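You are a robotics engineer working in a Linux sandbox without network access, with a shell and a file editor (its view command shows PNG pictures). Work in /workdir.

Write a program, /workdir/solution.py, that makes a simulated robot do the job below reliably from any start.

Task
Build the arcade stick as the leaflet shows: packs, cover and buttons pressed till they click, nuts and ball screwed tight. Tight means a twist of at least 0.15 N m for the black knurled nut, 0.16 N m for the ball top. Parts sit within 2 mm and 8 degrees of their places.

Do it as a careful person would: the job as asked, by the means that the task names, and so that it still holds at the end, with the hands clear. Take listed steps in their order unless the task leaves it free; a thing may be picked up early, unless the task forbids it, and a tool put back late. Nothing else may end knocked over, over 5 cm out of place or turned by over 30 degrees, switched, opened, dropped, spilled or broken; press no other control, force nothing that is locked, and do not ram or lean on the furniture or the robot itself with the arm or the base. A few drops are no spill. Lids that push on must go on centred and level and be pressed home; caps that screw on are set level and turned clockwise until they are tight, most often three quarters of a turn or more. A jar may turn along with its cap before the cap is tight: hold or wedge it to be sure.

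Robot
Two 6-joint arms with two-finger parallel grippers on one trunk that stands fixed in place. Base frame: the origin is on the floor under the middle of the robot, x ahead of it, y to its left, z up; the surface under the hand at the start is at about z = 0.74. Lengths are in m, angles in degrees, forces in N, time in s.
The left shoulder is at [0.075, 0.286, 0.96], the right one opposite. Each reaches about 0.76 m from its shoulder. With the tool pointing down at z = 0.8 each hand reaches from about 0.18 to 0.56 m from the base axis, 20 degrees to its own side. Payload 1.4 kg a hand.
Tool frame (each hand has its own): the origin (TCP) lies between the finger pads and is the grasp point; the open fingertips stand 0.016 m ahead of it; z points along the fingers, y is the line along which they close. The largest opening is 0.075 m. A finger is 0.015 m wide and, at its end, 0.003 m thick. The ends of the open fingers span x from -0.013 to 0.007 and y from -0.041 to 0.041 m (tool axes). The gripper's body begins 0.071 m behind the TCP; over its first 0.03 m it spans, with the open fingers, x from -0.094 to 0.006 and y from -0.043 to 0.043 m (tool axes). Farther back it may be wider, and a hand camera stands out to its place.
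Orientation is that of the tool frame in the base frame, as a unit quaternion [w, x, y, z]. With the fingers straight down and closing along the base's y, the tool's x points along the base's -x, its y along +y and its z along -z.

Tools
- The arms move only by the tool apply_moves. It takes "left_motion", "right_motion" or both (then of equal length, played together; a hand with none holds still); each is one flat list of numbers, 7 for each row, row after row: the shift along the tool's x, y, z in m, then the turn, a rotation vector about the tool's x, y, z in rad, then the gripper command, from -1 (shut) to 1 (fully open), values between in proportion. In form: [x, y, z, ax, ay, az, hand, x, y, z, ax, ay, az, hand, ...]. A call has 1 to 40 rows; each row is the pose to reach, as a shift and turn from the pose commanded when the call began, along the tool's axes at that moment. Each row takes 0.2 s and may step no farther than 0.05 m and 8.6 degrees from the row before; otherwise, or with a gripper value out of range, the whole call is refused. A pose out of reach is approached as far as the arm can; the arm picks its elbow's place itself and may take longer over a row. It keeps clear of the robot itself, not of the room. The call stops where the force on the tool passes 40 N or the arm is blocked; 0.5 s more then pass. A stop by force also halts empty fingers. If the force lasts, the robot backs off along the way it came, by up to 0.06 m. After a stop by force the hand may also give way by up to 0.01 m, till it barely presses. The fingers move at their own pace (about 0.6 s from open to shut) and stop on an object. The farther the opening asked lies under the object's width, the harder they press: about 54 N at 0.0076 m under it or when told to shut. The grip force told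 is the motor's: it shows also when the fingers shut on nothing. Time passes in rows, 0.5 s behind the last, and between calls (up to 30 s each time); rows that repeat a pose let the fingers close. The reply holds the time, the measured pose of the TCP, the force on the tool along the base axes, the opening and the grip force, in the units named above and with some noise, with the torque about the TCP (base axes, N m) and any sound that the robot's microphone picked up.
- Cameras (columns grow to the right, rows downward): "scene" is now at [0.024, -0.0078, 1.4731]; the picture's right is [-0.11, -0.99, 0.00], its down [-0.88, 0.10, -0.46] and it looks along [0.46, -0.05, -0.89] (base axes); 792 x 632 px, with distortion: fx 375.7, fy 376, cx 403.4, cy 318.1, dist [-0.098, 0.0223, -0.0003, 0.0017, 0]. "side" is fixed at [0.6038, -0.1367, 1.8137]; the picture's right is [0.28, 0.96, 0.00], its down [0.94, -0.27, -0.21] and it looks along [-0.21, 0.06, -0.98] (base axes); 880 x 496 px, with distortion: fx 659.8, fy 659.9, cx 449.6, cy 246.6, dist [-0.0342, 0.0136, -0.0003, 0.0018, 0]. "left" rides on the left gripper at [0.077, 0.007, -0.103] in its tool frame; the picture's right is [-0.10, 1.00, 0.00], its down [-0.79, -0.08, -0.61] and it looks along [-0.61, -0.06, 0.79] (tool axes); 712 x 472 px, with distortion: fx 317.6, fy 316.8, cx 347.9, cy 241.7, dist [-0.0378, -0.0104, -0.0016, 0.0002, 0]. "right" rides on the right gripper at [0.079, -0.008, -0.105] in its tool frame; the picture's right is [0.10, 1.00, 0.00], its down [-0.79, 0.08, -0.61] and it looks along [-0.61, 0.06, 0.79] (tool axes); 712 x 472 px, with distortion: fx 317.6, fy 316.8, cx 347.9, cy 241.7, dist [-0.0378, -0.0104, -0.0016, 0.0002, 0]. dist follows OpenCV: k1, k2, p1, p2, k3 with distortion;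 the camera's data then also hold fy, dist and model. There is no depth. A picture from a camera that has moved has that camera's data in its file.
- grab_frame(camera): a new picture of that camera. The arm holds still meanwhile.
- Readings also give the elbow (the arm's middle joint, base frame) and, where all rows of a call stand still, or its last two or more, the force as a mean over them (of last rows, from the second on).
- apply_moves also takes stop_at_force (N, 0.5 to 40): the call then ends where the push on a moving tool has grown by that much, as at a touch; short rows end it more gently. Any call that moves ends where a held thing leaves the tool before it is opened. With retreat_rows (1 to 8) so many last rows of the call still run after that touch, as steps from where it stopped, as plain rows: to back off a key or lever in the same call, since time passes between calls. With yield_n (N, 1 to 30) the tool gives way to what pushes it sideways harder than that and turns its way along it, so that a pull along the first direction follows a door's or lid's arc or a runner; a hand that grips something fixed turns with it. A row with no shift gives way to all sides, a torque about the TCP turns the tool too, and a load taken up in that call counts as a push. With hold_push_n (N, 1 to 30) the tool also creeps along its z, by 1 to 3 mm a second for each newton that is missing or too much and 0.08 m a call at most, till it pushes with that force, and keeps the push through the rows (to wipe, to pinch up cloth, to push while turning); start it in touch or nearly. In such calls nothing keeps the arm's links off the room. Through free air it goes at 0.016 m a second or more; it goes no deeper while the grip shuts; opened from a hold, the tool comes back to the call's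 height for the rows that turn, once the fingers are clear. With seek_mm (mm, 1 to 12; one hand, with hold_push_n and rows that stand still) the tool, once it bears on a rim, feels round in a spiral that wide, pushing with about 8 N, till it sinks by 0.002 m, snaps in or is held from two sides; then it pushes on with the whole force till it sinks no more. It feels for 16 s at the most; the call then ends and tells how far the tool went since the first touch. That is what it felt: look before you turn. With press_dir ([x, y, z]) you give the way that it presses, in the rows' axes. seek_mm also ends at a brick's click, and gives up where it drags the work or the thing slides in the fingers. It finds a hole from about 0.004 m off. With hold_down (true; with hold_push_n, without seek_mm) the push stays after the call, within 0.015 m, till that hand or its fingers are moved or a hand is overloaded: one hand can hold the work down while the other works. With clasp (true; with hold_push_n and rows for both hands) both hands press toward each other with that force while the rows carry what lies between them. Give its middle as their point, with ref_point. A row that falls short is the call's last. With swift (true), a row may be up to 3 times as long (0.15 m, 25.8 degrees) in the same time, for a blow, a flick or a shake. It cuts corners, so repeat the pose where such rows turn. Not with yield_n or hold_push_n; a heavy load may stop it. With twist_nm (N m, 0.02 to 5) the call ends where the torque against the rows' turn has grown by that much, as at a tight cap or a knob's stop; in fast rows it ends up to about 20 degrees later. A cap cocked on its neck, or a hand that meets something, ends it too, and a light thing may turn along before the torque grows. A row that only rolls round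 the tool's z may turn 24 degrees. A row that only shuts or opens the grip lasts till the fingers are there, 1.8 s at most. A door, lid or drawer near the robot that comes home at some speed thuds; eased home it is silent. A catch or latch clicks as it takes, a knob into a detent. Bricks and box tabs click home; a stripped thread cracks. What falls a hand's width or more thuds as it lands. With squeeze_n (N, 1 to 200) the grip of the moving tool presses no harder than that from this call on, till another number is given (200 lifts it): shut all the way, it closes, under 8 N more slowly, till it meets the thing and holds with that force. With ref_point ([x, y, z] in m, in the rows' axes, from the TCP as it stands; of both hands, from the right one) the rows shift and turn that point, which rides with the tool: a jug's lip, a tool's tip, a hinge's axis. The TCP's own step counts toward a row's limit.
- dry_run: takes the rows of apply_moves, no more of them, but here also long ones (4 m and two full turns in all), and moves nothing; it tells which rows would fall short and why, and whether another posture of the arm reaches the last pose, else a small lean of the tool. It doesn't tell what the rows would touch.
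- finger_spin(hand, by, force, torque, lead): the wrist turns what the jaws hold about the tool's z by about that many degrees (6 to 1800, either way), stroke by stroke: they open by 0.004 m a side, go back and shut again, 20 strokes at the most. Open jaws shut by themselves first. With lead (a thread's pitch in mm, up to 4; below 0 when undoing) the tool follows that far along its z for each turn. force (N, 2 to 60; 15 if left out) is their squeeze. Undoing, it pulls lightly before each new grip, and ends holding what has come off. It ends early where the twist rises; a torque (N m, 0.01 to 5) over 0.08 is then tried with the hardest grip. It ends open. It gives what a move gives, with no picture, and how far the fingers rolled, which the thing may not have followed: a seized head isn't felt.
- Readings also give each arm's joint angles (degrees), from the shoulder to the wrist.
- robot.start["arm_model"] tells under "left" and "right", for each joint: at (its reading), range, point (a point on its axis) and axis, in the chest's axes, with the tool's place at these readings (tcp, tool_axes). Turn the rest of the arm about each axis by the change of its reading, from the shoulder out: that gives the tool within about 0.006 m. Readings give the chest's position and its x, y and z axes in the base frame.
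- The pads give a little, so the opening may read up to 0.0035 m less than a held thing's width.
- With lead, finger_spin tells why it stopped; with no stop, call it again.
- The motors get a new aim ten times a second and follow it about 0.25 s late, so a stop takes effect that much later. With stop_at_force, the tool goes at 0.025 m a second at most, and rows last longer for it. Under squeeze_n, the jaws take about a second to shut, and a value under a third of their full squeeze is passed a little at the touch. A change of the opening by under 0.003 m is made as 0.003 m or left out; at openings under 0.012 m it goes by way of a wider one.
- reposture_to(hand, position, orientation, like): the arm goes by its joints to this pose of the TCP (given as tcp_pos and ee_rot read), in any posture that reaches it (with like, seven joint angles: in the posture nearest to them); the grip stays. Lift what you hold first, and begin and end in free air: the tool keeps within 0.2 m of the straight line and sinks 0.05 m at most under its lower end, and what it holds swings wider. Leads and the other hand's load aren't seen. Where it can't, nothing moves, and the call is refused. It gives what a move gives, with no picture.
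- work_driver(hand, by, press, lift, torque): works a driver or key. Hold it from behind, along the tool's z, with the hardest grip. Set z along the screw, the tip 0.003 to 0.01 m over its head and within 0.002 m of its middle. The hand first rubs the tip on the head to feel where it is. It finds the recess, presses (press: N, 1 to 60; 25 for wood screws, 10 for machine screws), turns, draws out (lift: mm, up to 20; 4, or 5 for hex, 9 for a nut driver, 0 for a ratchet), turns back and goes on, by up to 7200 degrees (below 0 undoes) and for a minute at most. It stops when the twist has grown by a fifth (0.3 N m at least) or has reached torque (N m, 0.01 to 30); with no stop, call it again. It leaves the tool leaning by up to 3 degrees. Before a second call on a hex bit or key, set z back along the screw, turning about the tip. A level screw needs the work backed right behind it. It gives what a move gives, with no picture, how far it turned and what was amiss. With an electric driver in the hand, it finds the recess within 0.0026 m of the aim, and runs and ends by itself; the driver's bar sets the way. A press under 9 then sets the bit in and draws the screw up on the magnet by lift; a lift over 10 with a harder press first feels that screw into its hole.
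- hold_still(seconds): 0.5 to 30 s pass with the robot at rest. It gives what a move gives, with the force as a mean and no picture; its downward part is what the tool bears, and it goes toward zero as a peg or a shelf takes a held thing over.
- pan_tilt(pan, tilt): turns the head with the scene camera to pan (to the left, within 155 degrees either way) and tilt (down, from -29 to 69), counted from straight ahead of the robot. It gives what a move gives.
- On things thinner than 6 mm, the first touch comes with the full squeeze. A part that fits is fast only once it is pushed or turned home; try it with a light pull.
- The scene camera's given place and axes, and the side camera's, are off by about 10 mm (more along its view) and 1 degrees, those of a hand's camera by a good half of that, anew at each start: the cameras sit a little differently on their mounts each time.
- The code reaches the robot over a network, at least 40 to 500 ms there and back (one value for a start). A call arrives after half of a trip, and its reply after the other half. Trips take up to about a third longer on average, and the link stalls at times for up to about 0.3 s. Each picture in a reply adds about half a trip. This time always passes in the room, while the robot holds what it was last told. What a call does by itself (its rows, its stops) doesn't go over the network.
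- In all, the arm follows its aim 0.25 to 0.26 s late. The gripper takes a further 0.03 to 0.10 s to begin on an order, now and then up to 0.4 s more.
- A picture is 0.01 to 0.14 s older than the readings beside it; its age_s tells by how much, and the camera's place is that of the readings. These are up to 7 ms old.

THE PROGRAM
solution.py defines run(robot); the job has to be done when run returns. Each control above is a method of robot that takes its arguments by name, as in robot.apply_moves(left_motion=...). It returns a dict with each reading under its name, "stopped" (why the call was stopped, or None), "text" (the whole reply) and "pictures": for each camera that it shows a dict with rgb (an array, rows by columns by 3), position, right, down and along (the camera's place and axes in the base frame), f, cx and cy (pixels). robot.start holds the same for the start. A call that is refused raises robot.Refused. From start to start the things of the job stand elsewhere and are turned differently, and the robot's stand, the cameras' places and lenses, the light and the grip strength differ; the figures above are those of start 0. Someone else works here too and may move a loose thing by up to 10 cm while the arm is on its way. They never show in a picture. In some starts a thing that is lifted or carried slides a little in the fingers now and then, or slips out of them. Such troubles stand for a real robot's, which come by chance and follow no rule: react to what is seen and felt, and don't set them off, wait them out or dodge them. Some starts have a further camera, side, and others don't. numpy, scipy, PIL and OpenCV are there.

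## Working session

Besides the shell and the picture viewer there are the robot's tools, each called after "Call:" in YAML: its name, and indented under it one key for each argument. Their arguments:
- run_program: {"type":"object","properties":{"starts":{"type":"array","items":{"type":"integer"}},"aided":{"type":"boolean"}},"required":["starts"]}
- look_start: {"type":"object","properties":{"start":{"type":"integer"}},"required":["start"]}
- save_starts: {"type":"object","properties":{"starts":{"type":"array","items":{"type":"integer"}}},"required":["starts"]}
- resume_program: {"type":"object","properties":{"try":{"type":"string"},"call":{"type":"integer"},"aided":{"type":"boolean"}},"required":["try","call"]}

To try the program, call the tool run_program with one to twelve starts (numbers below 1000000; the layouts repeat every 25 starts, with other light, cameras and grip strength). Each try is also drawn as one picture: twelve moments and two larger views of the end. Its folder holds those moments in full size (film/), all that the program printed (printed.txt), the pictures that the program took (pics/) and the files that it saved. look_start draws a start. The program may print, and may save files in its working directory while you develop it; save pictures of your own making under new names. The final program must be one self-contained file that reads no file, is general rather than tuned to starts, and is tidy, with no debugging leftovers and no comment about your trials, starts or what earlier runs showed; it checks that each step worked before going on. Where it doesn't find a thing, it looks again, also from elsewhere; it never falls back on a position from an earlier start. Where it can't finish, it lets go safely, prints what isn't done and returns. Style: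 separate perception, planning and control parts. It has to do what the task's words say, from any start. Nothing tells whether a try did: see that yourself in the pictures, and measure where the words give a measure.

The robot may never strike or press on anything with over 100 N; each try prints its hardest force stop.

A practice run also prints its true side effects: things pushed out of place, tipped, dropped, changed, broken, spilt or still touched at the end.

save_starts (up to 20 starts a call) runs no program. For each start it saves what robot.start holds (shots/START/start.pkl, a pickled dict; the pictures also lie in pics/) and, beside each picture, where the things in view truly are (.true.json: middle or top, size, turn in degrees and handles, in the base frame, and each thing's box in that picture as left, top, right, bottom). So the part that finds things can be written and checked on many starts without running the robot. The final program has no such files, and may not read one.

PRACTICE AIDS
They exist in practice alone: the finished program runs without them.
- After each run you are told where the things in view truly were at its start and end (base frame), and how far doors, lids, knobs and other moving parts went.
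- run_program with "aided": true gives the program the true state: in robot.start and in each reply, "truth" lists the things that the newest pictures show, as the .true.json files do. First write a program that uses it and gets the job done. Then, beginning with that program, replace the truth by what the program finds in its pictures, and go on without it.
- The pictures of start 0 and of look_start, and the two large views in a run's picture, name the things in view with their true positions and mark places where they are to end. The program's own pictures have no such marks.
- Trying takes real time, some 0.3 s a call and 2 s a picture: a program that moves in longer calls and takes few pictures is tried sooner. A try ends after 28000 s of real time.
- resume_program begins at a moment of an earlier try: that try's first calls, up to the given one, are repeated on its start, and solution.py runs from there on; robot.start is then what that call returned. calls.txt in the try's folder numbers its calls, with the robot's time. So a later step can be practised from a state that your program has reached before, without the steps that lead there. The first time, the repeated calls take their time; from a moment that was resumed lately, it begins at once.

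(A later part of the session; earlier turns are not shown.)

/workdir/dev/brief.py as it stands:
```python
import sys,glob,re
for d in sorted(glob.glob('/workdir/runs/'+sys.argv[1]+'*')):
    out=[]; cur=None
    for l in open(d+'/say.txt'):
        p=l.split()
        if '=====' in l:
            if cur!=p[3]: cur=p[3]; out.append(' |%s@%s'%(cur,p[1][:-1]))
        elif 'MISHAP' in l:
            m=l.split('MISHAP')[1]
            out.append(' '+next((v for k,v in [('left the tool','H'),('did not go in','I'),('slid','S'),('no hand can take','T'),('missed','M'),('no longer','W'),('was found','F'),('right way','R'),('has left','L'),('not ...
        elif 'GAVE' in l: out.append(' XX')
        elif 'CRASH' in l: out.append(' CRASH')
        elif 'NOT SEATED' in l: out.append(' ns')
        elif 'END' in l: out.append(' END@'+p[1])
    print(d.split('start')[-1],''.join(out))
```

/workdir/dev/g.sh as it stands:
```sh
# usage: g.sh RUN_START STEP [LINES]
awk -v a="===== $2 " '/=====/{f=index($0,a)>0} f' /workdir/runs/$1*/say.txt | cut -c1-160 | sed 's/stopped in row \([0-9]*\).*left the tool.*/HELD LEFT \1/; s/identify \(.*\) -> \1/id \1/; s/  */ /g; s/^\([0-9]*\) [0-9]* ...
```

Call:
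run_program:
  starts: [398,399,400,401,402,403,404,405,406,407,408,409]
  aided: true

```text
start 398: the program ran to its end; ended at 2143 s after 966 calls; force stops 0; side effects: stick nut1 on the floor; picture: runs/023_start398/film.png
truly, at the start (base frame, m): lever unit middle [0.445, 0.325, 0.782], turned -90.0 degrees; shaft sleeve middle [0.454, 0.499, 0.746], turned 178.0 degrees; dust washer middle [0.335, 0.365, 0.758], turned -90.0 degrees; battery pack middle [0.485, 0.397, 0.757], turned -38.0 degrees; encoder module middle [0.397, 0.42, 0.757], turned -90.0 degrees; bay cover middle [0.27, 0.39, 0.755], turned -90.0 degrees; black knurled nut middle [0.26, 0.17, 0.755], turned -90.0 degrees; black knurled nut middle [0.217, 0.202, 0.75], turned -48.0 degrees; ball top middle [0.242, 0.276, 0.765], turned -136.0 degrees; small white button middle [0.325, -0.089, 0.762], turned 165.0 degrees; small orange button middle [0.521, -0.231, 0.762], turned 14.0 degrees; small white button middle [0.265, 0.125, 0.762], turned -174.0 degrees; large red button middle [0.357, -0.141, 0.762], turned 17.0 degrees; large yellow button middle [0.328, -0.196, 0.762], turned -110.0 degrees; large green button middle [0.265, 0.066, 0.762], turned -106.0 degrees; large blue button middle [0.26, -0.103, 0.762], turned -5.0 degrees
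truly, at the end (base frame, m): lever unit middle [0.373, 0.203, 0.806], turned -90.0 degrees; shaft sleeve middle [0.373, 0.203, 0.815], turned 166.0 degrees; dust washer middle [0.374, 0.202, 0.802], turned 151.0 degrees; battery pack middle [0.463, 0.213, 0.799], turned -91.0 degrees; encoder module middle [0.463, 0.158, 0.799], turned -90.0 degrees; bay cover middle [0.463, 0.187, 0.805], turned 90.0 degrees; black knurled nut middle [0.415, 0.203, 0.808], turned -39.0 degrees; black knurled nut middle [0.729, 0.609, 0.009], turned 51.0 degrees; ball top middle [0.373, 0.203, 0.85], turned 163.0 degrees; small white button middle [0.463, -0.009, 0.792], turned 124.0 degrees; small orange button middle [0.463, 0.028, 0.792], turned -126.0 degrees; small white button middle [0.463, 0.065, 0.792], turned -33.0 degrees; large red button middle [0.397, 0.103, 0.792], turned 57.0 degrees; large yellow button middle [0.367, -0.008, 0.792], turned -24.0 degrees; large green button middle [0.411, 0.029, 0.792], turned -106.0 degrees; large blue button middle [0.405, -0.008, 0.792], turned -2.0 degrees
mishap: the knurled nut has left the fingers
mishap: the right arm was stopped: out of reach
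mishap: no knurled nut was found
mishap: no knurled nut was found
mishap: the right arm was stopped: out of reach
The arcade stick is built.

start 399: the program ran to its end; ended at 1442 s after 686 calls; force stops 0; side effects: none; picture: runs/023_start399/film.png
truly, at the start (base frame, m): lever unit middle [0.495, 0.275, 0.782], turned -90.0 degrees; shaft sleeve middle [0.314, 0.125, 0.762], turned -154.0 degrees; dust washer middle [0.385, 0.315, 0.758], turned -90.0 degrees; battery pack middle [0.51, 0.37, 0.757], turned 90.0 degrees; encoder module middle [0.288, 0.225, 0.757], turned 88.0 degrees; bay cover middle [0.32, 0.34, 0.755], turned -90.0 degrees; black knurled nut middle [0.309, 0.068, 0.755], turned 37.0 degrees; black knurled nut middle [0.263, 0.171, 0.751], turned -89.0 degrees; ball top middle [0.406, 0.545, 0.757], turned -105.0 degrees; small white button middle [0.278, -0.09, 0.762], turned -120.0 degrees; small orange button middle [0.279, -0.155, 0.762], turned -19.0 degrees; small white button middle [0.559, -0.351, 0.753], turned -7.0 degrees; large red button middle [0.455, -0.203, 0.762], turned -90.0 degrees; large yellow button middle [0.405, -0.252, 0.762], turned -83.0 degrees; large green button middle [0.321, 0.004, 0.762], turned 122.0 degrees; large blue button middle [0.426, -0.323, 0.758], turned 108.0 degrees
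truly, at the end (base frame, m): lever unit middle [0.423, 0.153, 0.806], turned -90.0 degrees; shaft sleeve middle [0.423, 0.153, 0.815], turned 61.0 degrees; dust washer middle [0.423, 0.153, 0.802], turned -91.0 degrees; battery pack middle [0.512, 0.164, 0.799], turned -90.0 degrees; encoder module middle [0.512, 0.109, 0.799], turned -90.0 degrees; bay cover middle [0.512, 0.138, 0.805], turned 90.0 degrees; black knurled nut middle [0.464, 0.153, 0.808], turned 126.0 degrees; black knurled nut middle [0.38, 0.152, 0.808], turned -95.0 degrees; ball top middle [0.423, 0.153, 0.85], turned -99.0 degrees; small white button middle [0.512, 0.016, 0.792], turned 68.0 degrees; small orange button middle [0.513, -0.021, 0.792], turned -117.0 degrees; small white button middle [0.513, -0.058, 0.792], turned -176.0 degrees; large red button middle [0.423, -0.022, 0.792], turned 16.0 degrees; large yellow button middle [0.417, -0.059, 0.792], turned -85.0 degrees; large green button middle [0.461, -0.021, 0.792], turned -99.0 degrees; large blue button middle [0.422, 0.015, 0.792], turned 166.0 degrees
The arcade stick is built.

start 400: the program ran to its end; ended at 1442 s after 754 calls; force stops 0; side effects: none; picture: runs/023_start400/film.png
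truly, at the start (base frame, m): lever unit middle [0.445, 0.125, 0.782], turned -90.0 degrees; shaft sleeve middle [0.262, -0.114, 0.762], turned 94.0 degrees; dust washer middle [0.335, 0.165, 0.758], turned -90.0 degrees; battery pack middle [0.45, 0.285, 0.756], turned 158.0 degrees; encoder module middle [0.491, 0.185, 0.757], turned 19.0 degrees; bay cover middle [0.27, 0.19, 0.755], turned -90.0 degrees; black knurled nut middle [0.296, -0.308, 0.755], turned 8.0 degrees; black knurled nut middle [0.264, 0.102, 0.755], turned -106.0 degrees; ball top middle [0.314, 0.333, 0.757], turned 159.0 degrees; small white button middle [0.407, -0.457, 0.762], turned -88.0 degrees; small orange button middle [0.228, -0.199, 0.762], turned 93.0 degrees; small white button middle [0.254, -0.441, 0.762], turned 30.0 degrees; large red button middle [0.468, -0.351, 0.762], turned 3.0 degrees; large yellow button middle [0.313, -0.438, 0.762], turned 146.0 degrees; large green button middle [0.404, -0.359, 0.762], turned 173.0 degrees; large blue button middle [0.246, -0.343, 0.762], turned 139.0 degrees
truly, at the end (base frame, m): lever unit middle [0.373, 0.002, 0.806], turned 90.0 degrees; shaft sleeve middle [0.373, 0.002, 0.815], turned -17.0 degrees; dust washer middle [0.373, 0.001, 0.802], turned -71.0 degrees; battery pack middle [0.463, 0.013, 0.799], turned -90.0 degrees; encoder module middle [0.463, -0.042, 0.799], turned -90.0 degrees; bay cover middle [0.463, -0.013, 0.805], turned -90.0 degrees; black knurled nut middle [0.331, 0.002, 0.808], turned 81.0 degrees; black knurled nut middle [0.415, 0.002, 0.808], turned 129.0 degrees; ball top middle [0.373, 0.002, 0.85], turned -160.0 degrees; small white button middle [0.463, -0.135, 0.792], turned -24.0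 degrees; small orange button middle [0.463, -0.172, 0.792], turned 128.0 degrees; small white button middle [0.463, -0.209, 0.792], turned 32.0 degrees; large red button middle [0.373, -0.172, 0.792], turned 85.0 degrees; large yellow button middle [0.367, -0.209, 0.792], turned -87.0 degrees; large green button middle [0.411, -0.172, 0.792], turned -63.0 degrees; large blue button middle [0.373, -0.135, 0.792], turned 141.0 degrees
The arcade stick is built.

start 401: the program ran to its end; ended at 1279 s after 662 calls; force stops 0; side effects: none; picture: runs/023_start401/film.png
truly, at the start (base frame, m): lever unit middle [0.445, 0.325, 0.782], turned -90.0 degrees; shaft sleeve middle [0.387, 0.47, 0.762], turned 24.0 degrees; dust washer middle [0.335, 0.365, 0.758], turned -90.0 degrees; battery pack middle [0.49, 0.437, 0.757], turned -67.0 degrees; encoder module middle [0.397, 0.42, 0.757], turned -90.0 degrees; bay cover middle [0.24, 0.344, 0.755], turned 84.0 degrees; black knurled nut middle [0.253, 0.159, 0.755], turned 8.0 degrees; black knurled nut middle [0.341, 0.319, 0.755], turned 83.0 degrees; ball top middle [0.246, 0.448, 0.765], turned -73.0 degrees; small white button middle [0.375, -0.229, 0.762], turned -137.0 degrees; small orange button middle [0.261, -0.24, 0.762], turned 95.0 degrees; small white button middle [0.441, -0.152, 0.762], turned 134.0 degrees; large red button middle [0.254, 0.052, 0.762], turned 18.0 degrees; large yellow button middle [0.454, -0.083, 0.762], turned 158.0 degrees; large green button middle [0.254, -0.028, 0.762], turned 153.0 degrees; large blue button middle [0.316, -0.235, 0.762], turned -15.0 degrees
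truly, at the end (base frame, m): lever unit middle [0.373, 0.203, 0.806], turned -90.0 degrees; shaft sleeve middle [0.373, 0.203, 0.815], turned 145.0 degrees; dust washer middle [0.373, 0.202, 0.802], turned 142.0 degrees; battery pack middle [0.463, 0.213, 0.799], turned -91.0 degrees; encoder module middle [0.463, 0.158, 0.799], turned -90.0 degrees; bay cover middle [0.463, 0.187, 0.805], turned -90.0 degrees; black knurled nut middle [0.331, 0.202, 0.808], turned -24.0 degrees; black knurled nut middle [0.415, 0.202, 0.808], turned -3.0 degrees; ball top middle [0.373, 0.203, 0.85], turned 175.0 degrees; small white button middle [0.463, -0.009, 0.792], turned 177.0 degrees; small orange button middle [0.463, 0.028, 0.792], turned -47.0 degrees; small white button middle [0.463, 0.065, 0.792], turned 77.0 degrees; large red button middle [0.397, 0.102, 0.792], turned 15.0 degrees; large yellow button middle [0.411, 0.065, 0.792], turned 144.0 degrees; large green button middle [0.359, 0.102, 0.792], turned -132.0 degrees; large blue button middle [0.405, -0.009, 0.792], turned 41.0 degrees
The arcade stick is built.

start 402: the program ran to its end; ended at 1681 s after 747 calls; force stops 0; side effects: none; picture: runs/023_start402/film.png
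truly, at the start (base frame, m): lever unit middle [0.541, 0.333, 0.782], turned -60.0 degrees; shaft sleeve middle [0.435, 0.305, 0.762], turned -90.0 degrees; dust washer middle [0.435, 0.365, 0.758], turned -90.0 degrees; battery pack middle [0.557, 0.488, 0.755], turned -171.0 degrees; encoder module middle [0.497, 0.42, 0.757], turned -90.0 degrees; bay cover middle [0.339, 0.256, 0.755], turned -98.0 degrees; black knurled nut middle [0.316, -0.162, 0.748], turned -172.0 degrees; black knurled nut middle [0.353, -0.001, 0.755], turned 166.0 degrees; ball top middle [0.471, 0.565, 0.758], turned 55.0 degrees; small white button middle [0.371, -0.116, 0.762], turned -123.0 degrees; small orange button middle [0.578, -0.139, 0.762], turned 142.0 degrees; small white button middle [0.493, -0.14, 0.762], turned -71.0 degrees; large red button middle [0.436, -0.273, 0.758], turned 143.0 degrees; large yellow button middle [0.454, -0.209, 0.762], turned -137.0 degrees; large green button middle [0.637, -0.193, 0.758], turned 64.0 degrees; large blue button middle [0.364, -0.198, 0.762], turned 143.0 degrees
truly, at the end (base frame, m): lever unit middle [0.473, 0.203, 0.806], turned -90.0 degrees; shaft sleeve middle [0.473, 0.202, 0.815], turned 4.0 degrees; dust washer middle [0.473, 0.202, 0.802], turned -103.0 degrees; battery pack middle [0.562, 0.214, 0.799], turned -90.0 degrees; encoder module middle [0.563, 0.159, 0.799], turned -90.0 degrees; bay cover middle [0.562, 0.188, 0.805], turned -90.0 degrees; black knurled nut middle [0.43, 0.202, 0.808], turned 18.0 degrees; black knurled nut middle [0.514, 0.202, 0.808], turned 46.0 degrees; ball top middle [0.473, 0.203, 0.85], turned -143.0 degrees; small white button middle [0.563, -0.008, 0.792], turned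 -179.0 degrees; small orange button middle [0.563, 0.029, 0.792], turned -139.0 degrees; small white button middle [0.563, 0.066, 0.792], turned -134.0 degrees; large red button middle [0.473, 0.028, 0.792], turned -74.0 degrees; large yellow button middle [0.511, 0.065, 0.792], turned -29.0 degrees; large green button middle [0.511, 0.028, 0.792], turned -157.0 degrees; large blue button middle [0.473, 0.065, 0.792], turned -138.0 degrees
The arcade stick is built.

start 403: the program ran to its end; ended at 1555 s after 748 calls; force stops 0; side effects: none; picture: runs/023_start403/film.png
truly, at the start (base frame, m): lever unit middle [0.545, 0.125, 0.782], turned -90.0 degrees; shaft sleeve middle [0.454, 0.1, 0.762], turned 141.0 degrees; dust washer middle [0.435, 0.165, 0.758], turned -90.0 degrees; battery pack middle [0.493, 0.287, 0.755], turned -72.0 degrees; encoder module middle [0.497, 0.22, 0.757], turned -90.0 degrees; bay cover middle [0.357, 0.261, 0.755], turned -68.0 degrees; black knurled nut middle [0.359, 0.108, 0.755], turned 127.0 degrees; black knurled nut middle [0.335, -0.092, 0.755], turned -118.0 degrees; ball top middle [0.331, 0.158, 0.765], turned 105.0 degrees; small white button middle [0.381, -0.418, 0.762], turned -110.0 degrees; small orange button middle [0.427, -0.321, 0.762], turned 161.0 degrees; small white button middle [0.375, -0.194, 0.762], turned 8.0 degrees; large red button middle [0.448, -0.432, 0.762], turned 121.0 degrees; large yellow button middle [0.661, -0.407, 0.756], turned 92.0 degrees; large green button middle [0.488, -0.314, 0.762], turned -85.0 degrees; large blue button middle [0.508, -0.412, 0.762], turned -10.0 degrees
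truly, at the end (base frame, m): lever unit middle [0.473, 0.002, 0.806], turned -90.0 degrees; shaft sleeve middle [0.473, 0.002, 0.815], turned 125.0 degrees; dust washer middle [0.474, 0.002, 0.802], turned -57.0 degrees; battery pack middle [0.563, 0.013, 0.799], turned -90.0 degrees; encoder module middle [0.563, -0.042, 0.799], turned -90.0 degrees; bay cover middle [0.563, -0.013, 0.805], turned -90.0 degrees; black knurled nut middle [0.515, 0.002, 0.808], turned 151.0 degrees; black knurled nut middle [0.431, 0.002, 0.808], turned -78.0 degrees; ball top middle [0.473, 0.002, 0.85], turned 155.0 degrees; small white button middle [0.563, -0.209, 0.792], turned -50.0 degrees; small orange button middle [0.563, -0.172, 0.792], turned -166.0 degrees; small white button middle [0.563, -0.135, 0.792], turned 171.0 degrees; large red button middle [0.473, -0.172, 0.792], turned -152.0 degrees; large yellow button middle [0.467, -0.209, 0.792], turned 130.0 degrees; large green button middle [0.511, -0.172, 0.792], turned -91.0 degrees; large blue button middle [0.505, -0.209, 0.792], turned 109.0 degrees
The arcade stick is built.

start 404: the program ran to its end; ended at 2402 s after 1289 calls; force stops 0; side effects: none; picture: runs/023_start404/film.png
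truly, at the start (base frame, m): lever unit middle [0.545, 0.125, 0.782], turned -90.0 degrees; shaft sleeve middle [0.536, 0.269, 0.762], turned 93.0 degrees; dust washer middle [0.435, 0.165, 0.758], turned -90.0 degrees; battery pack middle [0.576, 0.229, 0.757], turned 1.0 degrees; encoder module middle [0.483, 0.278, 0.757], turned -92.0 degrees; bay cover middle [0.37, 0.19, 0.755], turned -90.0 degrees; black knurled nut middle [0.326, -0.057, 0.755], turned -20.0 degrees; black knurled nut middle [0.454, 0.107, 0.755], turned 112.0 degrees; ball top middle [0.433, 0.235, 0.765], turned -90.0 degrees; small white button middle [0.389, -0.291, 0.762], turned 37.0 degrees; small orange button middle [0.327, -0.288, 0.762], turned -147.0 degrees; small white button middle [0.496, -0.437, 0.762], turned 159.0 degrees; large red button middle [0.493, -0.36, 0.762], turned 138.0 degrees; large yellow button middle [0.659, -0.436, 0.756], turned -82.0 degrees; large green button middle [0.35, -0.453, 0.762], turned -20.0 degrees; large blue button middle [0.408, -0.445, 0.762], turned 171.0 degrees
truly, at the end (base frame, m): lever unit middle [0.472, 0.003, 0.806], turned 90.0 degrees; shaft sleeve middle [0.472, 0.003, 0.815], turned -108.0 degrees; dust washer middle [0.473, 0.003, 0.802], turned -154.0 degrees; battery pack middle [0.562, 0.014, 0.799], turned -90.0 degrees; encoder module middle [0.562, -0.041, 0.799], turned -91.0 degrees; bay cover middle [0.384, 0.256, 0.755], turned -144.0 degrees; black knurled nut middle [0.514, 0.003, 0.808], turned 51.0 degrees; black knurled nut middle [0.43, 0.002, 0.808], turned -38.0 degrees; ball top middle [0.472, 0.003, 0.85], turned -41.0 degrees; small white button middle [0.563, -0.134, 0.792], turned 113.0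 degrees; small orange button middle [0.563, -0.171, 0.792], turned 14.0 degrees; small white button middle [0.563, -0.208, 0.792], turned -5.0 degrees; large red button middle [0.473, -0.171, 0.792], turned -76.0 degrees; large yellow button middle [0.467, -0.209, 0.793], turned -116.0 degrees; large green button middle [0.458, -0.097, 0.792], turned 31.0 degrees; large blue button middle [0.505, -0.208, 0.792], turned -139.0 degrees
mishap: something is in the way of the left hand
mishap: something is in the way of the left hand
mishap: the left arm was stopped: stopped in row 11 (left hand): the held thing left the tool; the commanded pose is now the measured one
mishap: no bay cover was found
mishap: no bay cover was found
mishap: no bay cover was found
mishap: no bay cover was found
mishap: something is in the way of the left hand
mishap: something is in the way of the left hand
capped

start 405: the program ran to its end; ended at 1398 s after 691 calls; force stops 0; side effects: none; picture: runs/023_start405/film.png
truly, at the start (base frame, m): lever unit middle [0.445, 0.275, 0.782], turned -90.0 degrees; shaft sleeve middle [0.254, 0.209, 0.762], turned 48.0 degrees; dust washer middle [0.335, 0.315, 0.758], turned -90.0 degrees; battery pack middle [0.485, 0.368, 0.757], turned -55.0 degrees; encoder module middle [0.379, 0.422, 0.757], turned -65.0 degrees; bay cover middle [0.27, 0.34, 0.755], turned -90.0 degrees; black knurled nut middle [0.245, 0.438, 0.748], turned -127.0 degrees; black knurled nut middle [0.234, 0.017, 0.755], turned 108.0 degrees; ball top middle [0.283, 0.51, 0.757], turned 63.0 degrees; small white button middle [0.246, -0.074, 0.762], turned 69.0 degrees; small orange button middle [0.328, -0.245, 0.762], turned 15.0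 degrees; small white button middle [0.327, -0.197, 0.762], turned 135.0 degrees; large red button middle [0.28, -0.343, 0.756], turned -28.0 degrees; large yellow button middle [0.226, -0.146, 0.762], turned 86.0 degrees; large green button middle [0.283, -0.137, 0.762], turned -93.0 degrees; large blue button middle [0.276, -0.232, 0.762], turned -87.0 degrees
truly, at the end (base frame, m): lever unit middle [0.371, 0.153, 0.806], turned -89.0 degrees; shaft sleeve middle [0.372, 0.152, 0.815], turned 78.0 degrees; dust washer middle [0.371, 0.152, 0.802], turned -86.0 degrees; battery pack middle [0.461, 0.164, 0.799], turned -90.0 degrees; encoder module middle [0.461, 0.109, 0.799], turned -90.0 degrees; bay cover middle [0.461, 0.138, 0.805], turned 90.0 degrees; black knurled nut middle [0.329, 0.152, 0.808], turned -177.0 degrees; black knurled nut middle [0.413, 0.153, 0.808], turned 70.0 degrees; ball top middle [0.371, 0.153, 0.85], turned 140.0 degrees; small white button middle [0.462, 0.016, 0.792], turned 30.0 degrees; small orange button middle [0.462, -0.021, 0.792], turned -34.0 degrees; small white button middle [0.462, -0.058, 0.792], turned 43.0 degrees; large red button middle [0.372, -0.022, 0.792], turned 59.0 degrees; large yellow button middle [0.41, 0.016, 0.792], turned -40.0 degrees; large green button middle [0.41, -0.021, 0.792], turned -1.0 degrees; large blue button middle [0.404, -0.058, 0.792], turned -63.0 degrees
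The arcade stick is built.

start 406: the program ran to its end; ended at 1330 s after 696 calls; force stops 0; side effects: none; picture: runs/023_start406/film.png
truly, at the start (base frame, m): lever unit middle [0.445, 0.225, 0.782], turned -90.0 degrees; shaft sleeve middle [0.538, 0.388, 0.746], turned 128.0 degrees; dust washer middle [0.335, 0.265, 0.758], turned -90.0 degrees; battery pack middle [0.479, 0.329, 0.757], turned -86.0 degrees; encoder module middle [0.425, 0.343, 0.757], turned 4.0 degrees; bay cover middle [0.27, 0.29, 0.755], turned -90.0 degrees; black knurled nut middle [0.261, -0.039, 0.755], turned 48.0 degrees; black knurled nut middle [0.277, 0.053, 0.755], turned -152.0 degrees; ball top middle [0.333, 0.335, 0.765], turned -90.0 degrees; small white button middle [0.511, -0.398, 0.753], turned 27.0 degrees; small orange button middle [0.519, -0.318, 0.762], turned 103.0 degrees; small white button middle [0.298, -0.266, 0.762], turned 167.0 degrees; large red button middle [0.43, -0.396, 0.756], turned -1.0 degrees; large yellow button middle [0.392, -0.177, 0.762], turned -154.0 degrees; large green button middle [0.398, -0.267, 0.762], turned -19.0 degrees; large blue button middle [0.248, -0.223, 0.762], turned -108.0 degrees
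truly, at the end (base frame, m): lever unit middle [0.373, 0.102, 0.806], turned -90.0 degrees; shaft sleeve middle [0.373, 0.102, 0.815], turned -67.0 degrees; dust washer middle [0.373, 0.102, 0.802], turned -93.0 degrees; battery pack middle [0.463, 0.113, 0.799], turned -90.0 degrees; encoder module middle [0.463, 0.058, 0.799], turned -90.0 degrees; bay cover middle [0.463, 0.087, 0.805], turned -90.0 degrees; black knurled nut middle [0.331, 0.102, 0.808], turned 3.0 degrees; black knurled nut middle [0.415, 0.102, 0.808], turned -148.0 degrees; ball top middle [0.373, 0.102, 0.85], turned -159.0 degrees; small white button middle [0.463, -0.109, 0.792], turned -174.0 degrees; small orange button middle [0.463, -0.072, 0.792], turned 149.0 degrees; small white button middle [0.463, -0.035, 0.792], turned -29.0 degrees; large red button middle [0.373, -0.072, 0.792], turned 145.0 degrees; large yellow button middle [0.411, -0.035, 0.792], turned -154.0 degrees; large green button middle [0.359, 0.002, 0.792], turned -64.0 degrees; large blue button middle [0.373, -0.035, 0.792], turned -9.0 degrees
The arcade stick is built.

start 407: the program ran to its end; ended at 1568 s after 810 calls; force stops 0; side effects: none; picture: runs/023_start407/film.png
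truly, at the start (base frame, m): lever unit middle [0.595, 0.175, 0.782], turned -90.0 degrees; shaft sleeve middle [0.647, 0.23, 0.762], turned 178.0 degrees; dust washer middle [0.485, 0.215, 0.758], turned -90.0 degrees; battery pack middle [0.483, 0.321, 0.757], turned -32.0 degrees; encoder module middle [0.411, 0.137, 0.757], turned -114.0 degrees; bay cover middle [0.42, 0.24, 0.755], turned -90.0 degrees; black knurled nut middle [0.449, -0.238, 0.755], turned 179.0 degrees; black knurled nut middle [0.575, 0.248, 0.755], turned 33.0 degrees; ball top middle [0.554, 0.425, 0.758], turned 167.0 degrees; small white button middle [0.465, -0.435, 0.753], turned 158.0 degrees; small orange button middle [0.649, -0.241, 0.762], turned -97.0 degrees; small white button middle [0.51, -0.23, 0.762], turned 46.0 degrees; large red button middle [0.555, -0.303, 0.762], turned -90.0 degrees; large yellow button middle [0.426, -0.405, 0.762], turned 78.0 degrees; large green button middle [0.42, -0.053, 0.762], turned -157.0 degrees; large blue button middle [0.385, -0.299, 0.762], turned 20.0 degrees
truly, at the end (base frame, m): lever unit middle [0.523, 0.052, 0.806], turned -90.0 degrees; shaft sleeve middle [0.523, 0.052, 0.815], turned 102.0 degrees; dust washer middle [0.523, 0.052, 0.802], turned 55.0 degrees; battery pack middle [0.612, 0.063, 0.799], turned -90.0 degrees; bay cover middle [0.613, 0.037, 0.805], turned -90.0 degrees; black knurled nut middle [0.481, 0.052, 0.808], turned -116.0 degrees; black knurled nut middle [0.565, 0.052, 0.808], turned 32.0 degrees; ball top middle [0.523, 0.052, 0.85], turned -160.0 degrees; small white button middle [0.613, -0.159, 0.792], turned -61.0 degrees; small orange button middle [0.613, -0.122, 0.792], turned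 -88.0 degrees; small white button middle [0.613, -0.085, 0.792], turned 77.0 degrees; large red button middle [0.547, -0.048, 0.792], turned -8.0 degrees; large yellow button middle [0.517, -0.159, 0.792], turned -141.0 degrees; large green button middle [0.561, -0.122, 0.792], turned -34.0 degrees; large blue button middle [0.555, -0.159, 0.792], turned -179.0 degrees; large green button middle [0.509, -0.048, 0.792], turned -130.0 degrees
The arcade stick is built.

start 408: the program ran to its end; ended at 2089 s after 1058 calls; force stops 0; side effects: none; picture: runs/023_start408/film.png
truly, at the start (base frame, m): lever unit middle [0.613, 0.171, 0.782], turned -34.0 degrees; shaft sleeve middle [0.424, -0.151, 0.762], turned 102.0 degrees; dust washer middle [0.485, 0.165, 0.758], turned -90.0 degrees; battery pack middle [0.639, 0.262, 0.757], turned 173.0 degrees; encoder module middle [0.558, 0.262, 0.757], turned -4.0 degrees; bay cover middle [0.398, 0.22, 0.755], turned 73.0 degrees; black knurled nut middle [0.388, 0.085, 0.755], turned -39.0 degrees; black knurled nut middle [0.492, 0.213, 0.755], turned -104.0 degrees; ball top middle [0.496, 0.263, 0.765], turned 76.0 degrees; small white button middle [0.585, -0.415, 0.762], turned -99.0 degrees; small orange button middle [0.576, -0.342, 0.762], turned -170.0 degrees; small white button middle [0.435, -0.356, 0.762], turned 124.0 degrees; large red button middle [0.655, -0.392, 0.762], turned -6.0 degrees; large yellow button middle [0.635, -0.451, 0.762], turned -88.0 degrees; large green button middle [0.501, -0.387, 0.762], turned 74.0 degrees; large blue button middle [0.378, -0.299, 0.762], turned -2.0 degrees
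truly, at the end (base frame, m): lever unit middle [0.521, 0.003, 0.808], turned -89.0 degrees; shaft sleeve middle [0.522, 0.002, 0.817], turned -171.0 degrees; dust washer middle [0.578, 0.034, 0.799], turned -82.0 degrees; battery pack middle [0.612, 0.014, 0.799], turned -91.0 degrees; encoder module middle [0.612, -0.041, 0.799], turned -90.0 degrees; bay cover middle [0.612, -0.011, 0.808], turned -95.0 degrees; black knurled nut middle [0.564, 0.003, 0.81], turned -44.0 degrees; black knurled nut middle [0.48, 0.003, 0.809], turned -153.0 degrees; ball top middle [0.521, 0.002, 0.851], turned 53.0 degrees; small white button middle [0.613, -0.208, 0.792], turned -106.0 degrees; small orange button middle [0.613, -0.171, 0.792], turned -47.0 degrees; small white button middle [0.613, -0.134, 0.792], turned 130.0 degrees; large red button middle [0.523, -0.171, 0.792], turned 46.0 degrees; large yellow button middle [0.561, -0.134, 0.792], turned -106.0 degrees; large green button middle [0.561, -0.171, 0.792], turned -101.0 degrees; large blue button middle [0.523, -0.134, 0.792], turned 74.0 degrees
mishap: the left arm was stopped: stopped in row 9 (left hand): the held thing left the tool; the commanded pose is now the measured one
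mishap: the bay cover has slid in the fingers
mishap: the bay cover did not go in
mishap: the bay cover is no longer where it was
mishap: the bay cover is not home on its seat
mishap: no hand can take the dust washer
mishap: no hand can take the dust washer
mishap: something is in the way of the right hand
mishap: something is in the way of the left hand
mishap: the fingers missed the dust washer
The arcade stick is built.

start 409: the program ran to its end; ended at 1402 s after 706 calls; force stops 0; side effects: none; picture: runs/023_start409/film.png
truly, at the start (base frame, m): lever unit middle [0.445, 0.225, 0.782], turned -90.0 degrees; shaft sleeve middle [0.265, -0.051, 0.762], turned 79.0 degrees; dust washer middle [0.335, 0.265, 0.758], turned -90.0 degrees; battery pack middle [0.482, 0.365, 0.757], turned -61.0 degrees; encoder module middle [0.421, 0.291, 0.757], turned -58.0 degrees; bay cover middle [0.27, 0.29, 0.755], turned -90.0 degrees; black knurled nut middle [0.234, -0.097, 0.755], turned 65.0 degrees; black knurled nut middle [0.539, 0.264, 0.751], turned -96.0 degrees; ball top middle [0.378, 0.441, 0.757], turned 131.0 degrees; small white button middle [0.463, -0.306, 0.762], turned 124.0 degrees; small orange button middle [0.271, 0.097, 0.762], turned -139.0 degrees; small white button middle [0.238, 0.002, 0.762], turned -37.0 degrees; large red button middle [0.322, -0.339, 0.762], turned 148.0 degrees; large yellow button middle [0.54, -0.269, 0.758], turned -56.0 degrees; large green button middle [0.436, -0.18, 0.762], turned 68.0 degrees; large blue button middle [0.251, -0.357, 0.762], turned 120.0 degrees
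truly, at the end (base frame, m): lever unit middle [0.373, 0.103, 0.806], turned -90.0 degrees; shaft sleeve middle [0.373, 0.103, 0.815], turned 78.0 degrees; dust washer middle [0.373, 0.102, 0.802], turned 148.0 degrees; battery pack middle [0.462, 0.113, 0.799], turned -90.0 degrees; encoder module middle [0.462, 0.059, 0.799], turned -90.0 degrees; bay cover middle [0.462, 0.088, 0.805], turned -90.0 degrees; black knurled nut middle [0.33, 0.102, 0.808], turned 29.0 degrees; black knurled nut middle [0.414, 0.102, 0.808], turned 106.0 degrees; ball top middle [0.373, 0.103, 0.85], turned -155.0 degrees; small white button middle [0.463, -0.108, 0.792], turned 152.0 degrees; small orange button middle [0.463, -0.071, 0.792], turned -140.0 degrees; small white button middle [0.463, -0.034, 0.792], turned 26.0 degrees; large red button middle [0.373, -0.072, 0.792], turned 118.0 degrees; large yellow button middle [0.411, -0.035, 0.792], turned -166.0 degrees; large green button middle [0.411, -0.072, 0.792], turned 157.0 degrees; large blue button middle [0.373, -0.035, 0.792], turned -34.0 degrees
The arcade stick is built.
```

```bash
cd /workdir; python3 dev/brief.py 023 | cut -c1-250; bash dev/g.sh 023_start398 5 42 | cut -c1-200
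```

```text
398  |0@53 |1@113 |2@148 |3@201 |4@241 |5@430 L [the right arm was stopped: out of reach] F F [the right arm was stopped: out of reach] XX |6@1244 |7@1308 |8@1352 |9@1572 |10@1624 |11@1685 |12@1732 |13@1786 |14@1836 |15@1883 |16@1928 |17@1984 |18@203
399  |0@48 |1@88 |2@127 |3@177 |4@213 |5@393 |6@628 |7@673 |8@710 |9@902 |10@963 |11@1016 |12@1066 |13@1116 |14@1163 |15@1210 |16@1257 |17@1306 |18@1353 |19@1395 END@1442s
400  |0@45 |1@110 |2@175 |3@236 |4@279 |5@457 |6@612 |7@652 |8@690 |9@920 |10@963 |11@1018 |12@1061 |13@1104 |14@1144 |15@1185 |16@1225 |17@1312 |18@1359 |19@1398 END@1442s
401  |0@40 |1@81 |2@110 |3@157 |4@190 |5@346 |6@520 |7@562 |8@599 |9@769 |10@820 |11@869 |12@909 |13@954 |14@997 |15@1047 |16@1095 |17@1140 |18@1186 |19@1232 END@1279s
402  |0@52 |1@145 |2@179 |3@232 |4@275 |5@463 |6@655 |7@698 |8@738 |9@950 |10@1029 |11@1084 |12@1136 |13@1191 |14@1250 |15@1345 |16@1397 |17@1507 |18@1567 |19@1623 END@1681s
403  |0@48 |1@92 |2@128 |3@194 |4@241 |5@476 |6@673 |7@720 |8@774 |9@992 |10@1039 |11@1084 |12@1128 |13@1176 |14@1219 |15@1260 |16@1305 |17@1354 |18@1407 |19@1450 END@1555s
404  |0@49 [something is in the way of the left hand] [something is in the way of the left hand] |1@202 |2@240 H F F F F XX |3@902 |4@951 |5@1179 |6@1494 |7@1545 |8@1585 [something is in the way of the left hand] [something is in the way of the left 
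405  |0@47 |1@82 |2@116 |3@166 |4@202 |5@385 |6@546 |7@586 |8@623 |9@874 |10@932 |11@979 |12@1021 |13@1068 |14@1125 |15@1169 |16@1211 |17@1258 |18@1304 |19@1355 END@1398s
406  |0@45 |1@77 |2@106 |3@152 |4@186 |5@341 |6@506 |7@616 |8@651 |9@825 |10@870 |11@912 |12@961 |13@1006 |14@1046 |15@1086 |16@1129 |17@1168 |18@1224 |19@1272 END@1330s
407  |0@44 |1@86 |2@136 |3@185 |4@230 |5@495 |6@673 |7@738 |8@780 |9@1005 |10@1052 |11@1091 |12@1142 |13@1183 |14@1228 |15@1272 |16@1319 |17@1360 |18@1413 |19@1520 END@1568s
408  |0@44 |1@126 |2@198 H S I W [the bay cover is not home on its seat] XX |3@548 |4@588 |5@849 |6@1009 |7@1051 T T [something is in the way of the right han] [something is in the way of the left hand] M XX |8@1194 |9@1446 |10@1564 |11@1631 |12@1699
409  |0@47 |1@83 |2@114 |3@160 |4@196 |5@411 |6@590 |7@628 |8@666 |9@897 |10@946 |11@989 |12@1028 |13@1086 |14@1137 |15@1178 |16@1228 |17@1267 |18@1317 |19@1360 END@1402s
198 ===== 5 knurled nut cpu 21
200 id knurled nut views 1 rivals 0 score 1.31 tilt 42 slant 24 [ 0.32 0.87 -0.14] [209.54 192.92 749.21]
202 id knurled nut views 2 rivals 0 score 1.14 tilt 42 slant 24 [-0.29 -0.42 0.31] [209.25 192.5 749.52]
202 take knurled nut left cost 7.4 lean 20 width 0.022346295875577626 rough True
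205 id knurled nut views 3 rivals 0 score 1.27 tilt 42 slant 12 [-0.85 -0.14 0.12] [208.4 192.36 749.64]
206 at grasp [ 0.34 0.66 -0.02 -0.15 -0.08 0.16]
207 >> apply_moves HELD LEFT 1
207 gripped 0.0129 0.2 0.022346295875577626
208 >> apply_moves None heard: thud, thud
208 MISHAP the knurled nut has left the fingers 
211 ===== 5 knurled nut cpu 27
219 case [394.71 99.31 805.98] support 0.75
225 identify knurled nut -> dust washer views 1 rivals 1 score 0.45 tilt 7 slant 27 [-6.92 19.03 -2.81] [490.81 88.4 756.09]
228 id knurled nut views 1 rivals 1 score 0.55 tilt 90 slant 46 [-7.6 1.54 0.03] [490.14 70.91 758.93]
231 identify knurled nut -> dust washer views 1 rivals 0 score 0.57 tilt 37 slant 34 [ 4.34 17.54 -0.66] [502.08 86.9 758.24]
237 id knurled nut views 1 rivals 0 score 0.68 tilt 73 slant 44 [ 8.75 -24.69 0.58] [585.95 -2.07 751.48]
240 identify knurled nut -> dust washer views 1 rivals 3 score 0.36 tilt 0 slant 36 [ -4.15 -21.55 -9.91] [573.06 1.07 740.99]
242 identify knurled nut -> dust washer views 1 rivals 0 score 0.47 tilt 0 slant 43 [-15.97 10.92 -9.82] [561.24 33.54 741.08]
246 identify knurled nut -> dust washer views 1 rivals 0 score 0.53 tilt 0 slant 37 [-21.47 13.08 -9.93] [ 530.83 -166.89 740.97]
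246 id red button views 1 rivals 0 score 1.83 tilt 18 slant 38 [1.32 1.56 4.67] [ 535.7 -174.47 759.17]
246 id orange button views 1 rivals 0 score 1.82 tilt 0 slant 32 [-4.05 4.19 8.16] [ 516.53 -239.24 762.66]
248 identify knurled nut -> dust washer views 1 rivals 0 score 0.43 tilt 0 slant 50 [-17.79 15.86 -9.92] [ 534.51 -164.11 740.98]
250 id knurled nut views 1 rivals 3 score 0.43 tilt 42 slant 22 [-4.89 8.72 -1.69] [ 547.41 -171.25 749.21]
256 id knurled nut views 1 rivals 2 score 0.39 tilt 89 slant 13 [-9.78 -6.72 1.67] [ 192.57 -410.29 750.89]
258 identify knurled nut -> dust washer views 1 rivals 0 score 0.41 tilt 0 slant 44 [-25.85 -14.55 -8.19] [ 176.51 -418.12 741.03]
260 id knurled nut views 1 rivals 0 score 0.46 tilt 90 slant 29 [-16.6 13.43 1.65] [ 185.76 -390.14 750.86]
264 identify knurled nut -> dust washer views 1 rivals 5 score 0.35 tilt 0 slant 20 [-23.19 3.11 -8.22] [ 179.03 -315.06 741. ]
264 id green button views 1 rivals 0 score 1.69 tilt 30 slant 27 [ 2.47 -1.83 4.66] [ 251.56 -285.2 759.16]
266 id knurled nut views 1 rivals 1 score 0.51 tilt 91 slant 33 [-14.02 -6.55 1.55] [ 188.19 -324.72 750.76]
267 >> apply_moves None right hand out of reach, approached as far as the arm can: row 9 (row 9: the arm would meet the robot's body; short by 0.008 m a
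267 MISHAP the right arm was stopped: out of reach 
269 ===== 5 knurled nut cpu 50
276 case [391.06 104.08 805.21] support 0.75
281 id dust washer views 1 rivals 0 score 1.04 tilt 0 slant 24 [1.53 3.09 0.33] [328.07 356.18 758.03]
284 case [394.87 101.64 806.54] support 0.74
292 identify knurled nut -> dust washer views 1 rivals 4 score 0.44 tilt 0 slant 57 [31.25 7.29 -8.37] [679.43 191.58 740.84]
294 id knurled nut views 1 rivals 8 score 0.45 tilt 42 slant 57 [14.01 13.52 -0. ] [662.2 197.81 749.22]
296 identify knurled nut -> dust washer views 1 rivals 1 score 0.45 tilt 0 slant 57 [28.42 7.63 -8.21] [676.61 191.92 741.01]
302 identify knurled nut -> dust washer views 1 rivals 2 score 0.45 tilt 0 slant 28 [-18.74 2.7 -9.89] [565.13 250.36 741.01]
304 identify knurled nut -> dust washer views 1 rivals 0 score 0.41 tilt 0 slant 42 [ -6.24 -29.79 -10. ] [577.63 217.87 740.9 ]
306 id knurled nut views 1 rivals 3 score 0.41 tilt 90 slant 11 [ 6.01 17.19 -0.01] [589.88 264.85 750.89]
312 id knurled nut views 1 rivals 4 score 0.44 tilt 90 slant 49 [ 18.7 -12.86 0.05] [658.52 61.75 750.95]
```

```bash
cd /workdir; bash dev/g.sh 023_start404 2 75 | cut -c1-200
```

```text
125 ===== 2 bay cover cpu 34
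128 id bay cover views 1 rivals 0 score 1.14 tilt 1 slant 25 [ 0.29 0.75 -0.26] [372.95 183.76 754.74]
128 id knurled nut views 1 rivals 0 score 1.44 tilt 0 slant 37 [0.57 0.18 0.1 ] [455.28 99.51 755.1 ]
128 id dust washer views 1 rivals 0 score 1.18 tilt 1 slant 35 [2.06 1.01 0.24] [437.44 157.78 757.94]
130 id bay cover views 2 rivals 0 score 0.81 tilt 1 slant 32 [0.2 0.29 0.53] [373.15 184.05 755.27]
130 take bay cover left cost 2.5 lean 23 width 0.042 rough False
133 id bay cover views 3 rivals 0 score 1.00 tilt 1 slant 5 [ 0.27 -0.16 0.56] [373.42 183.89 755.83]
134 at grasp [-0.95 1.05 0.15 -0.03 0.06 0.13]
135 gripped 0.0408 51.2 0.042
137 held bay cover evidence 0.69 0.85 0.72 support 0.90 43 [-0.3 -0.07 0.75 0.22 -0.52 -0.43]
137 hover cost 1.8 lean 23
138 >> apply_moves HELD LEFT 11
138 MISHAP the left arm was stopped: HELD LEFT 11
141 ===== 2 bay cover cpu 37
150 id bay cover views 1 rivals 0 score 0.64 tilt 9 slant 28 [ 15.08 -10.59 -0.63] [412.21 202.97 754.37]
152 id bay cover views 1 rivals 0 score 0.49 tilt 1 slant 40 [27.44 32.49 0.07] [424.57 246.05 755.07]
154 id bay cover views 1 rivals 0 score 0.61 tilt 0 slant 46 [-19.41 29.22 -0.05] [377.72 242.78 754.95]
157 case [501.16 -97.91 797.11] support 0.88
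159 id bay cover views 1 rivals 2 score 0.35 tilt 1 slant 38 [-24.13 44.23 0.14] [ 476.7 -177.1 805.14]
161 id bay cover views 1 rivals 0 score 0.56 tilt 0 slant 36 [29.26 2.24 0.1 ] [ 530.09 -219.1 805.1 ]
161 id green button views 1 rivals 0 score 1.56 tilt 1 slant 38 [-0.68 1. -0.04] [ 501.7 -290.73 762.46]
163 id bay cover views 1 rivals 0 score 0.61 tilt 0 slant 25 [25.68 1.69 0.18] [ 526.52 -219.65 805.18]
188 id bay cover views 1 rivals 1 score 0.67 tilt 0 slant 39 [-15.64 -48.62 0.13] [412.55 200.76 755.13]
190 id bay cover views 1 rivals 0 score 0.49 tilt 0 slant 36 [-11.8 -41.1 0.19] [416.39 208.28 755.19]
192 id bay cover views 1 rivals 0 score 0.57 tilt 12 slant 41 [-19.9 -45.16 0.54] [408.3 204.22 755.54]
196 id bay cover views 1 rivals 3 score 0.37 tilt 0 slant 25 [-41.63 13.86 0.05] [426.78 90.05 755.05]
198 id bay cover views 1 rivals 0 score 0.73 tilt 14 slant 32 [ 10.06 -37.67 3.73] [478.47 38.53 758.73]
200 id bay cover views 1 rivals 0 score 0.61 tilt 0 slant 53 [ -4.28 -31.39 50.02] [464.12 44.81 805.02]
204 id bay cover views 1 rivals 0 score 0.83 tilt 1 slant 19 [28.45 46.56 -0.11] [563.49 249.81 754.89]
206 id bay cover views 1 rivals 1 score 0.46 tilt 0 slant 36 [-48.46 -12.04 0.12] [515.03 237.77 755.01]
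208 id bay cover views 1 rivals 1 score 0.57 tilt 0 slant 37 [10.04 13.41 0.1 ] [573.53 263.22 754.99]
210 id bay cover views 1 rivals 0 score 0.52 tilt 0 slant 51 [ 22.66 -45.89 0.09] [586.15 203.92 754.98]
216 id bay cover views 1 rivals 0 score 0.43 tilt 0 slant 32 [-5.68 -1.28 0.04] [470.54 53. 755.04]
218 id bay cover views 1 rivals 0 score 0.92 tilt 13 slant 43 [-47.68 -48.9 -3.97] [428.54 5.38 751.03]
220 id bay cover views 1 rivals 1 score 0.56 tilt 1 slant 64 [ 15.89 -51.01 53.93] [444.42 -45.63 804.95]
223 id bay cover views 1 rivals 0 score 0.66 tilt 1 slant 34 [ 2.43 -27.62 53.48] [430.96 -22.25 804.51]
228 id bay cover views 1 rivals 0 score 0.73 tilt 2 slant 26 [ -1.9 -71.4 2.8] [421.49 213.62 749.8 ]
230 id bay cover views 1 rivals 0 score 0.97 tilt 13 slant 40 [-27.94 -33.36 0.25] [395.46 251.66 747.25]
232 id bay cover views 1 rivals 0 score 0.77 tilt 0 slant 31 [ 21.62 -12.26 7.8 ] [417.08 239.4 755.05]
234 id bay cover views 1 rivals 0 score 0.47 tilt 0 slant 43 [ -8.02 -29.39 -0.02] [409.06 210.01 755.03]
236 id bay cover views 1 rivals 0 score 0.59 tilt 1 slant 47 [-18.64 -11.86 0.04] [398.44 227.55 755.09]
241 id bay cover views 1 rivals 1 score 0.36 tilt 1 slant 38 [ 25.21 -58.69 0.04] [ 422.19 -197.69 805.04]
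241 id red button views 1 rivals 0 score 1.65 tilt 1 slant 30 [-0.41 0.55 -0.09] [ 365.95 -222.05 762.41]
243 id bay cover views 1 rivals 3 score 0.39 tilt 3 slant 36 [ 63.06 49.95 -49.31] [460.04 -89.05 755.69]
246 id bay cover views 1 rivals 0 score 0.39 tilt 0 slant 50 [ 44.59 -65.11 0.06] [ 441.57 -204.1 805.06]
251 id bay cover views 1 rivals 0 score 0.38 tilt 0 slant 32 [35.04 59.67 -0. ] [ 483.66 -210.09 805. ]
251 id white button views 1 rivals 0 score 1.79 tilt 0 slant 17 [-5.35 5.4 1.52] [ 383.94 -297.73 762.36]
253 id bay cover views 1 rivals 1 score 0.46 tilt 8 slant 31 [ 12.08 25.2 -49.86] [ 460.7 -244.56 755.14]
255 id bay cover views 1 rivals 1 score 0.62 tilt 1 slant 21 [ 13.65 25.89 -49.18] [ 462.27 -243.87 755.82]
255 id red button views 1 rivals 0 score 1.74 tilt 0 slant 43 [-0.81 0.79 0.04] [ 486.5 -368.1 762.54]
257 MISHAP no bay cover was found 
259 ===== 2 bay cover cpu 57
264 case [ 498.67 -100.53 798.55] support 0.88
268 id bay cover views 1 rivals 1 score 0.35 tilt 0 slant 40 [43.72 9.45 0.1 ] [ 521.89 -207.87 805.1 ]
270 id bay cover views 1 rivals 0 score 0.56 tilt 0 slant 39 [50.6 -1.5 0.11] [ 528.76 -218.82 805.11]
270 id green button views 1 rivals 0 score 1.44 tilt 0 slant 40 [-1. 1.43 0.03] [ 501.81 -290.61 762.53]
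272 id bay cover views 1 rivals 0 score 0.45 tilt 0 slant 21 [-33.76 38.63 0.02] [ 444.41 -178.69 805.02]
272 id red button views 1 rivals 0 score 1.40 tilt 1 slant 35 [-1.29 1.23 -0.07] [ 365.52 -221.75 762.43]
275 case [499.2 -98.79 797.86] support 0.88
301 id bay cover views 1 rivals 0 score 0.56 tilt 0 slant 27 [19.54 -5.94 0.08] [411. 205.28 755.08]
301 id dust washer views 1 rivals 0 score 1.18 tilt 1 slant 38 [ 4.31 -1.9 8.88] [436.39 158.51 757.88]
301 id ball top views 1 rivals 2 score 0.06 tilt 0 slant 29 [-25.07 -16.54 0.01] [414.7 208.66 765.11]
303 id bay cover views 1 rivals 0 score 0.61 tilt 1 slant 41 [33.83 36.33 0.12] [425.29 247.55 755.12]
305 id bay cover views 1 rivals 0 score 0.47 tilt 0 slant 55 [ 54.94 -40.83 -0.01] [446.4 170.39 754.99]
309 id bay cover views 1 rivals 0 score 0.75 tilt 0 slant 24 [ 8.38 -19.54 -0.05] [412.78 213.09 754.95]
309 identify ball top -> red button views 1 rivals 1 score 0.32 tilt 85 slant 31 [-7.43 2.38 -1.28] [437.72 225.35 763.82]
311 id bay cover views 1 rivals 0 score 0.60 tilt 1 slant 39 [ 6.07 -31.99 -0.08] [410.47 200.63 754.92]
313 id bay cover views 1 rivals 0 score 0.51 tilt 0 slant 45 [ 13.38 -32.92 0. ] [417.78 199.7 755. ]
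317 id bay cover views 1 rivals 0 score 0.69 tilt 1 slant 21 [-11.83 11.9 0.14] [408.83 204.63 755.14]
317 id knurled nut views 1 rivals 0 score 1.49 tilt 0 slant 44 [ 0.98 -0.42 0.05] [455.41 97.67 755.05]
319 id bay cover views 1 rivals 0 score 0.66 tilt 1 slant 43 [-1.57 57.09 -0.01] [419.09 249.82 754.99]
319 id lever unit views 1 rivals 0 score 0.64 tilt 1 slant 46 [-1.71 -3.86 -0. ] [529.81 169.2 782.5 ]
321 id bay cover views 1 rivals 0 score 0.62 tilt 1 slant 47 [-5.79 12.83 0.03] [414.87 205.57 755.03]
325 id bay cover views 1 rivals 0 score 0.72 tilt 0 slant 22 [ -6.03 -11.98 -0.08] [418.56 229.17 754.92]
327 id bay cover views 1 rivals 0 score 0.63 tilt 1 slant 40 [-12.8 -42.12 -0.25] [411.79 199.03 754.75]
```

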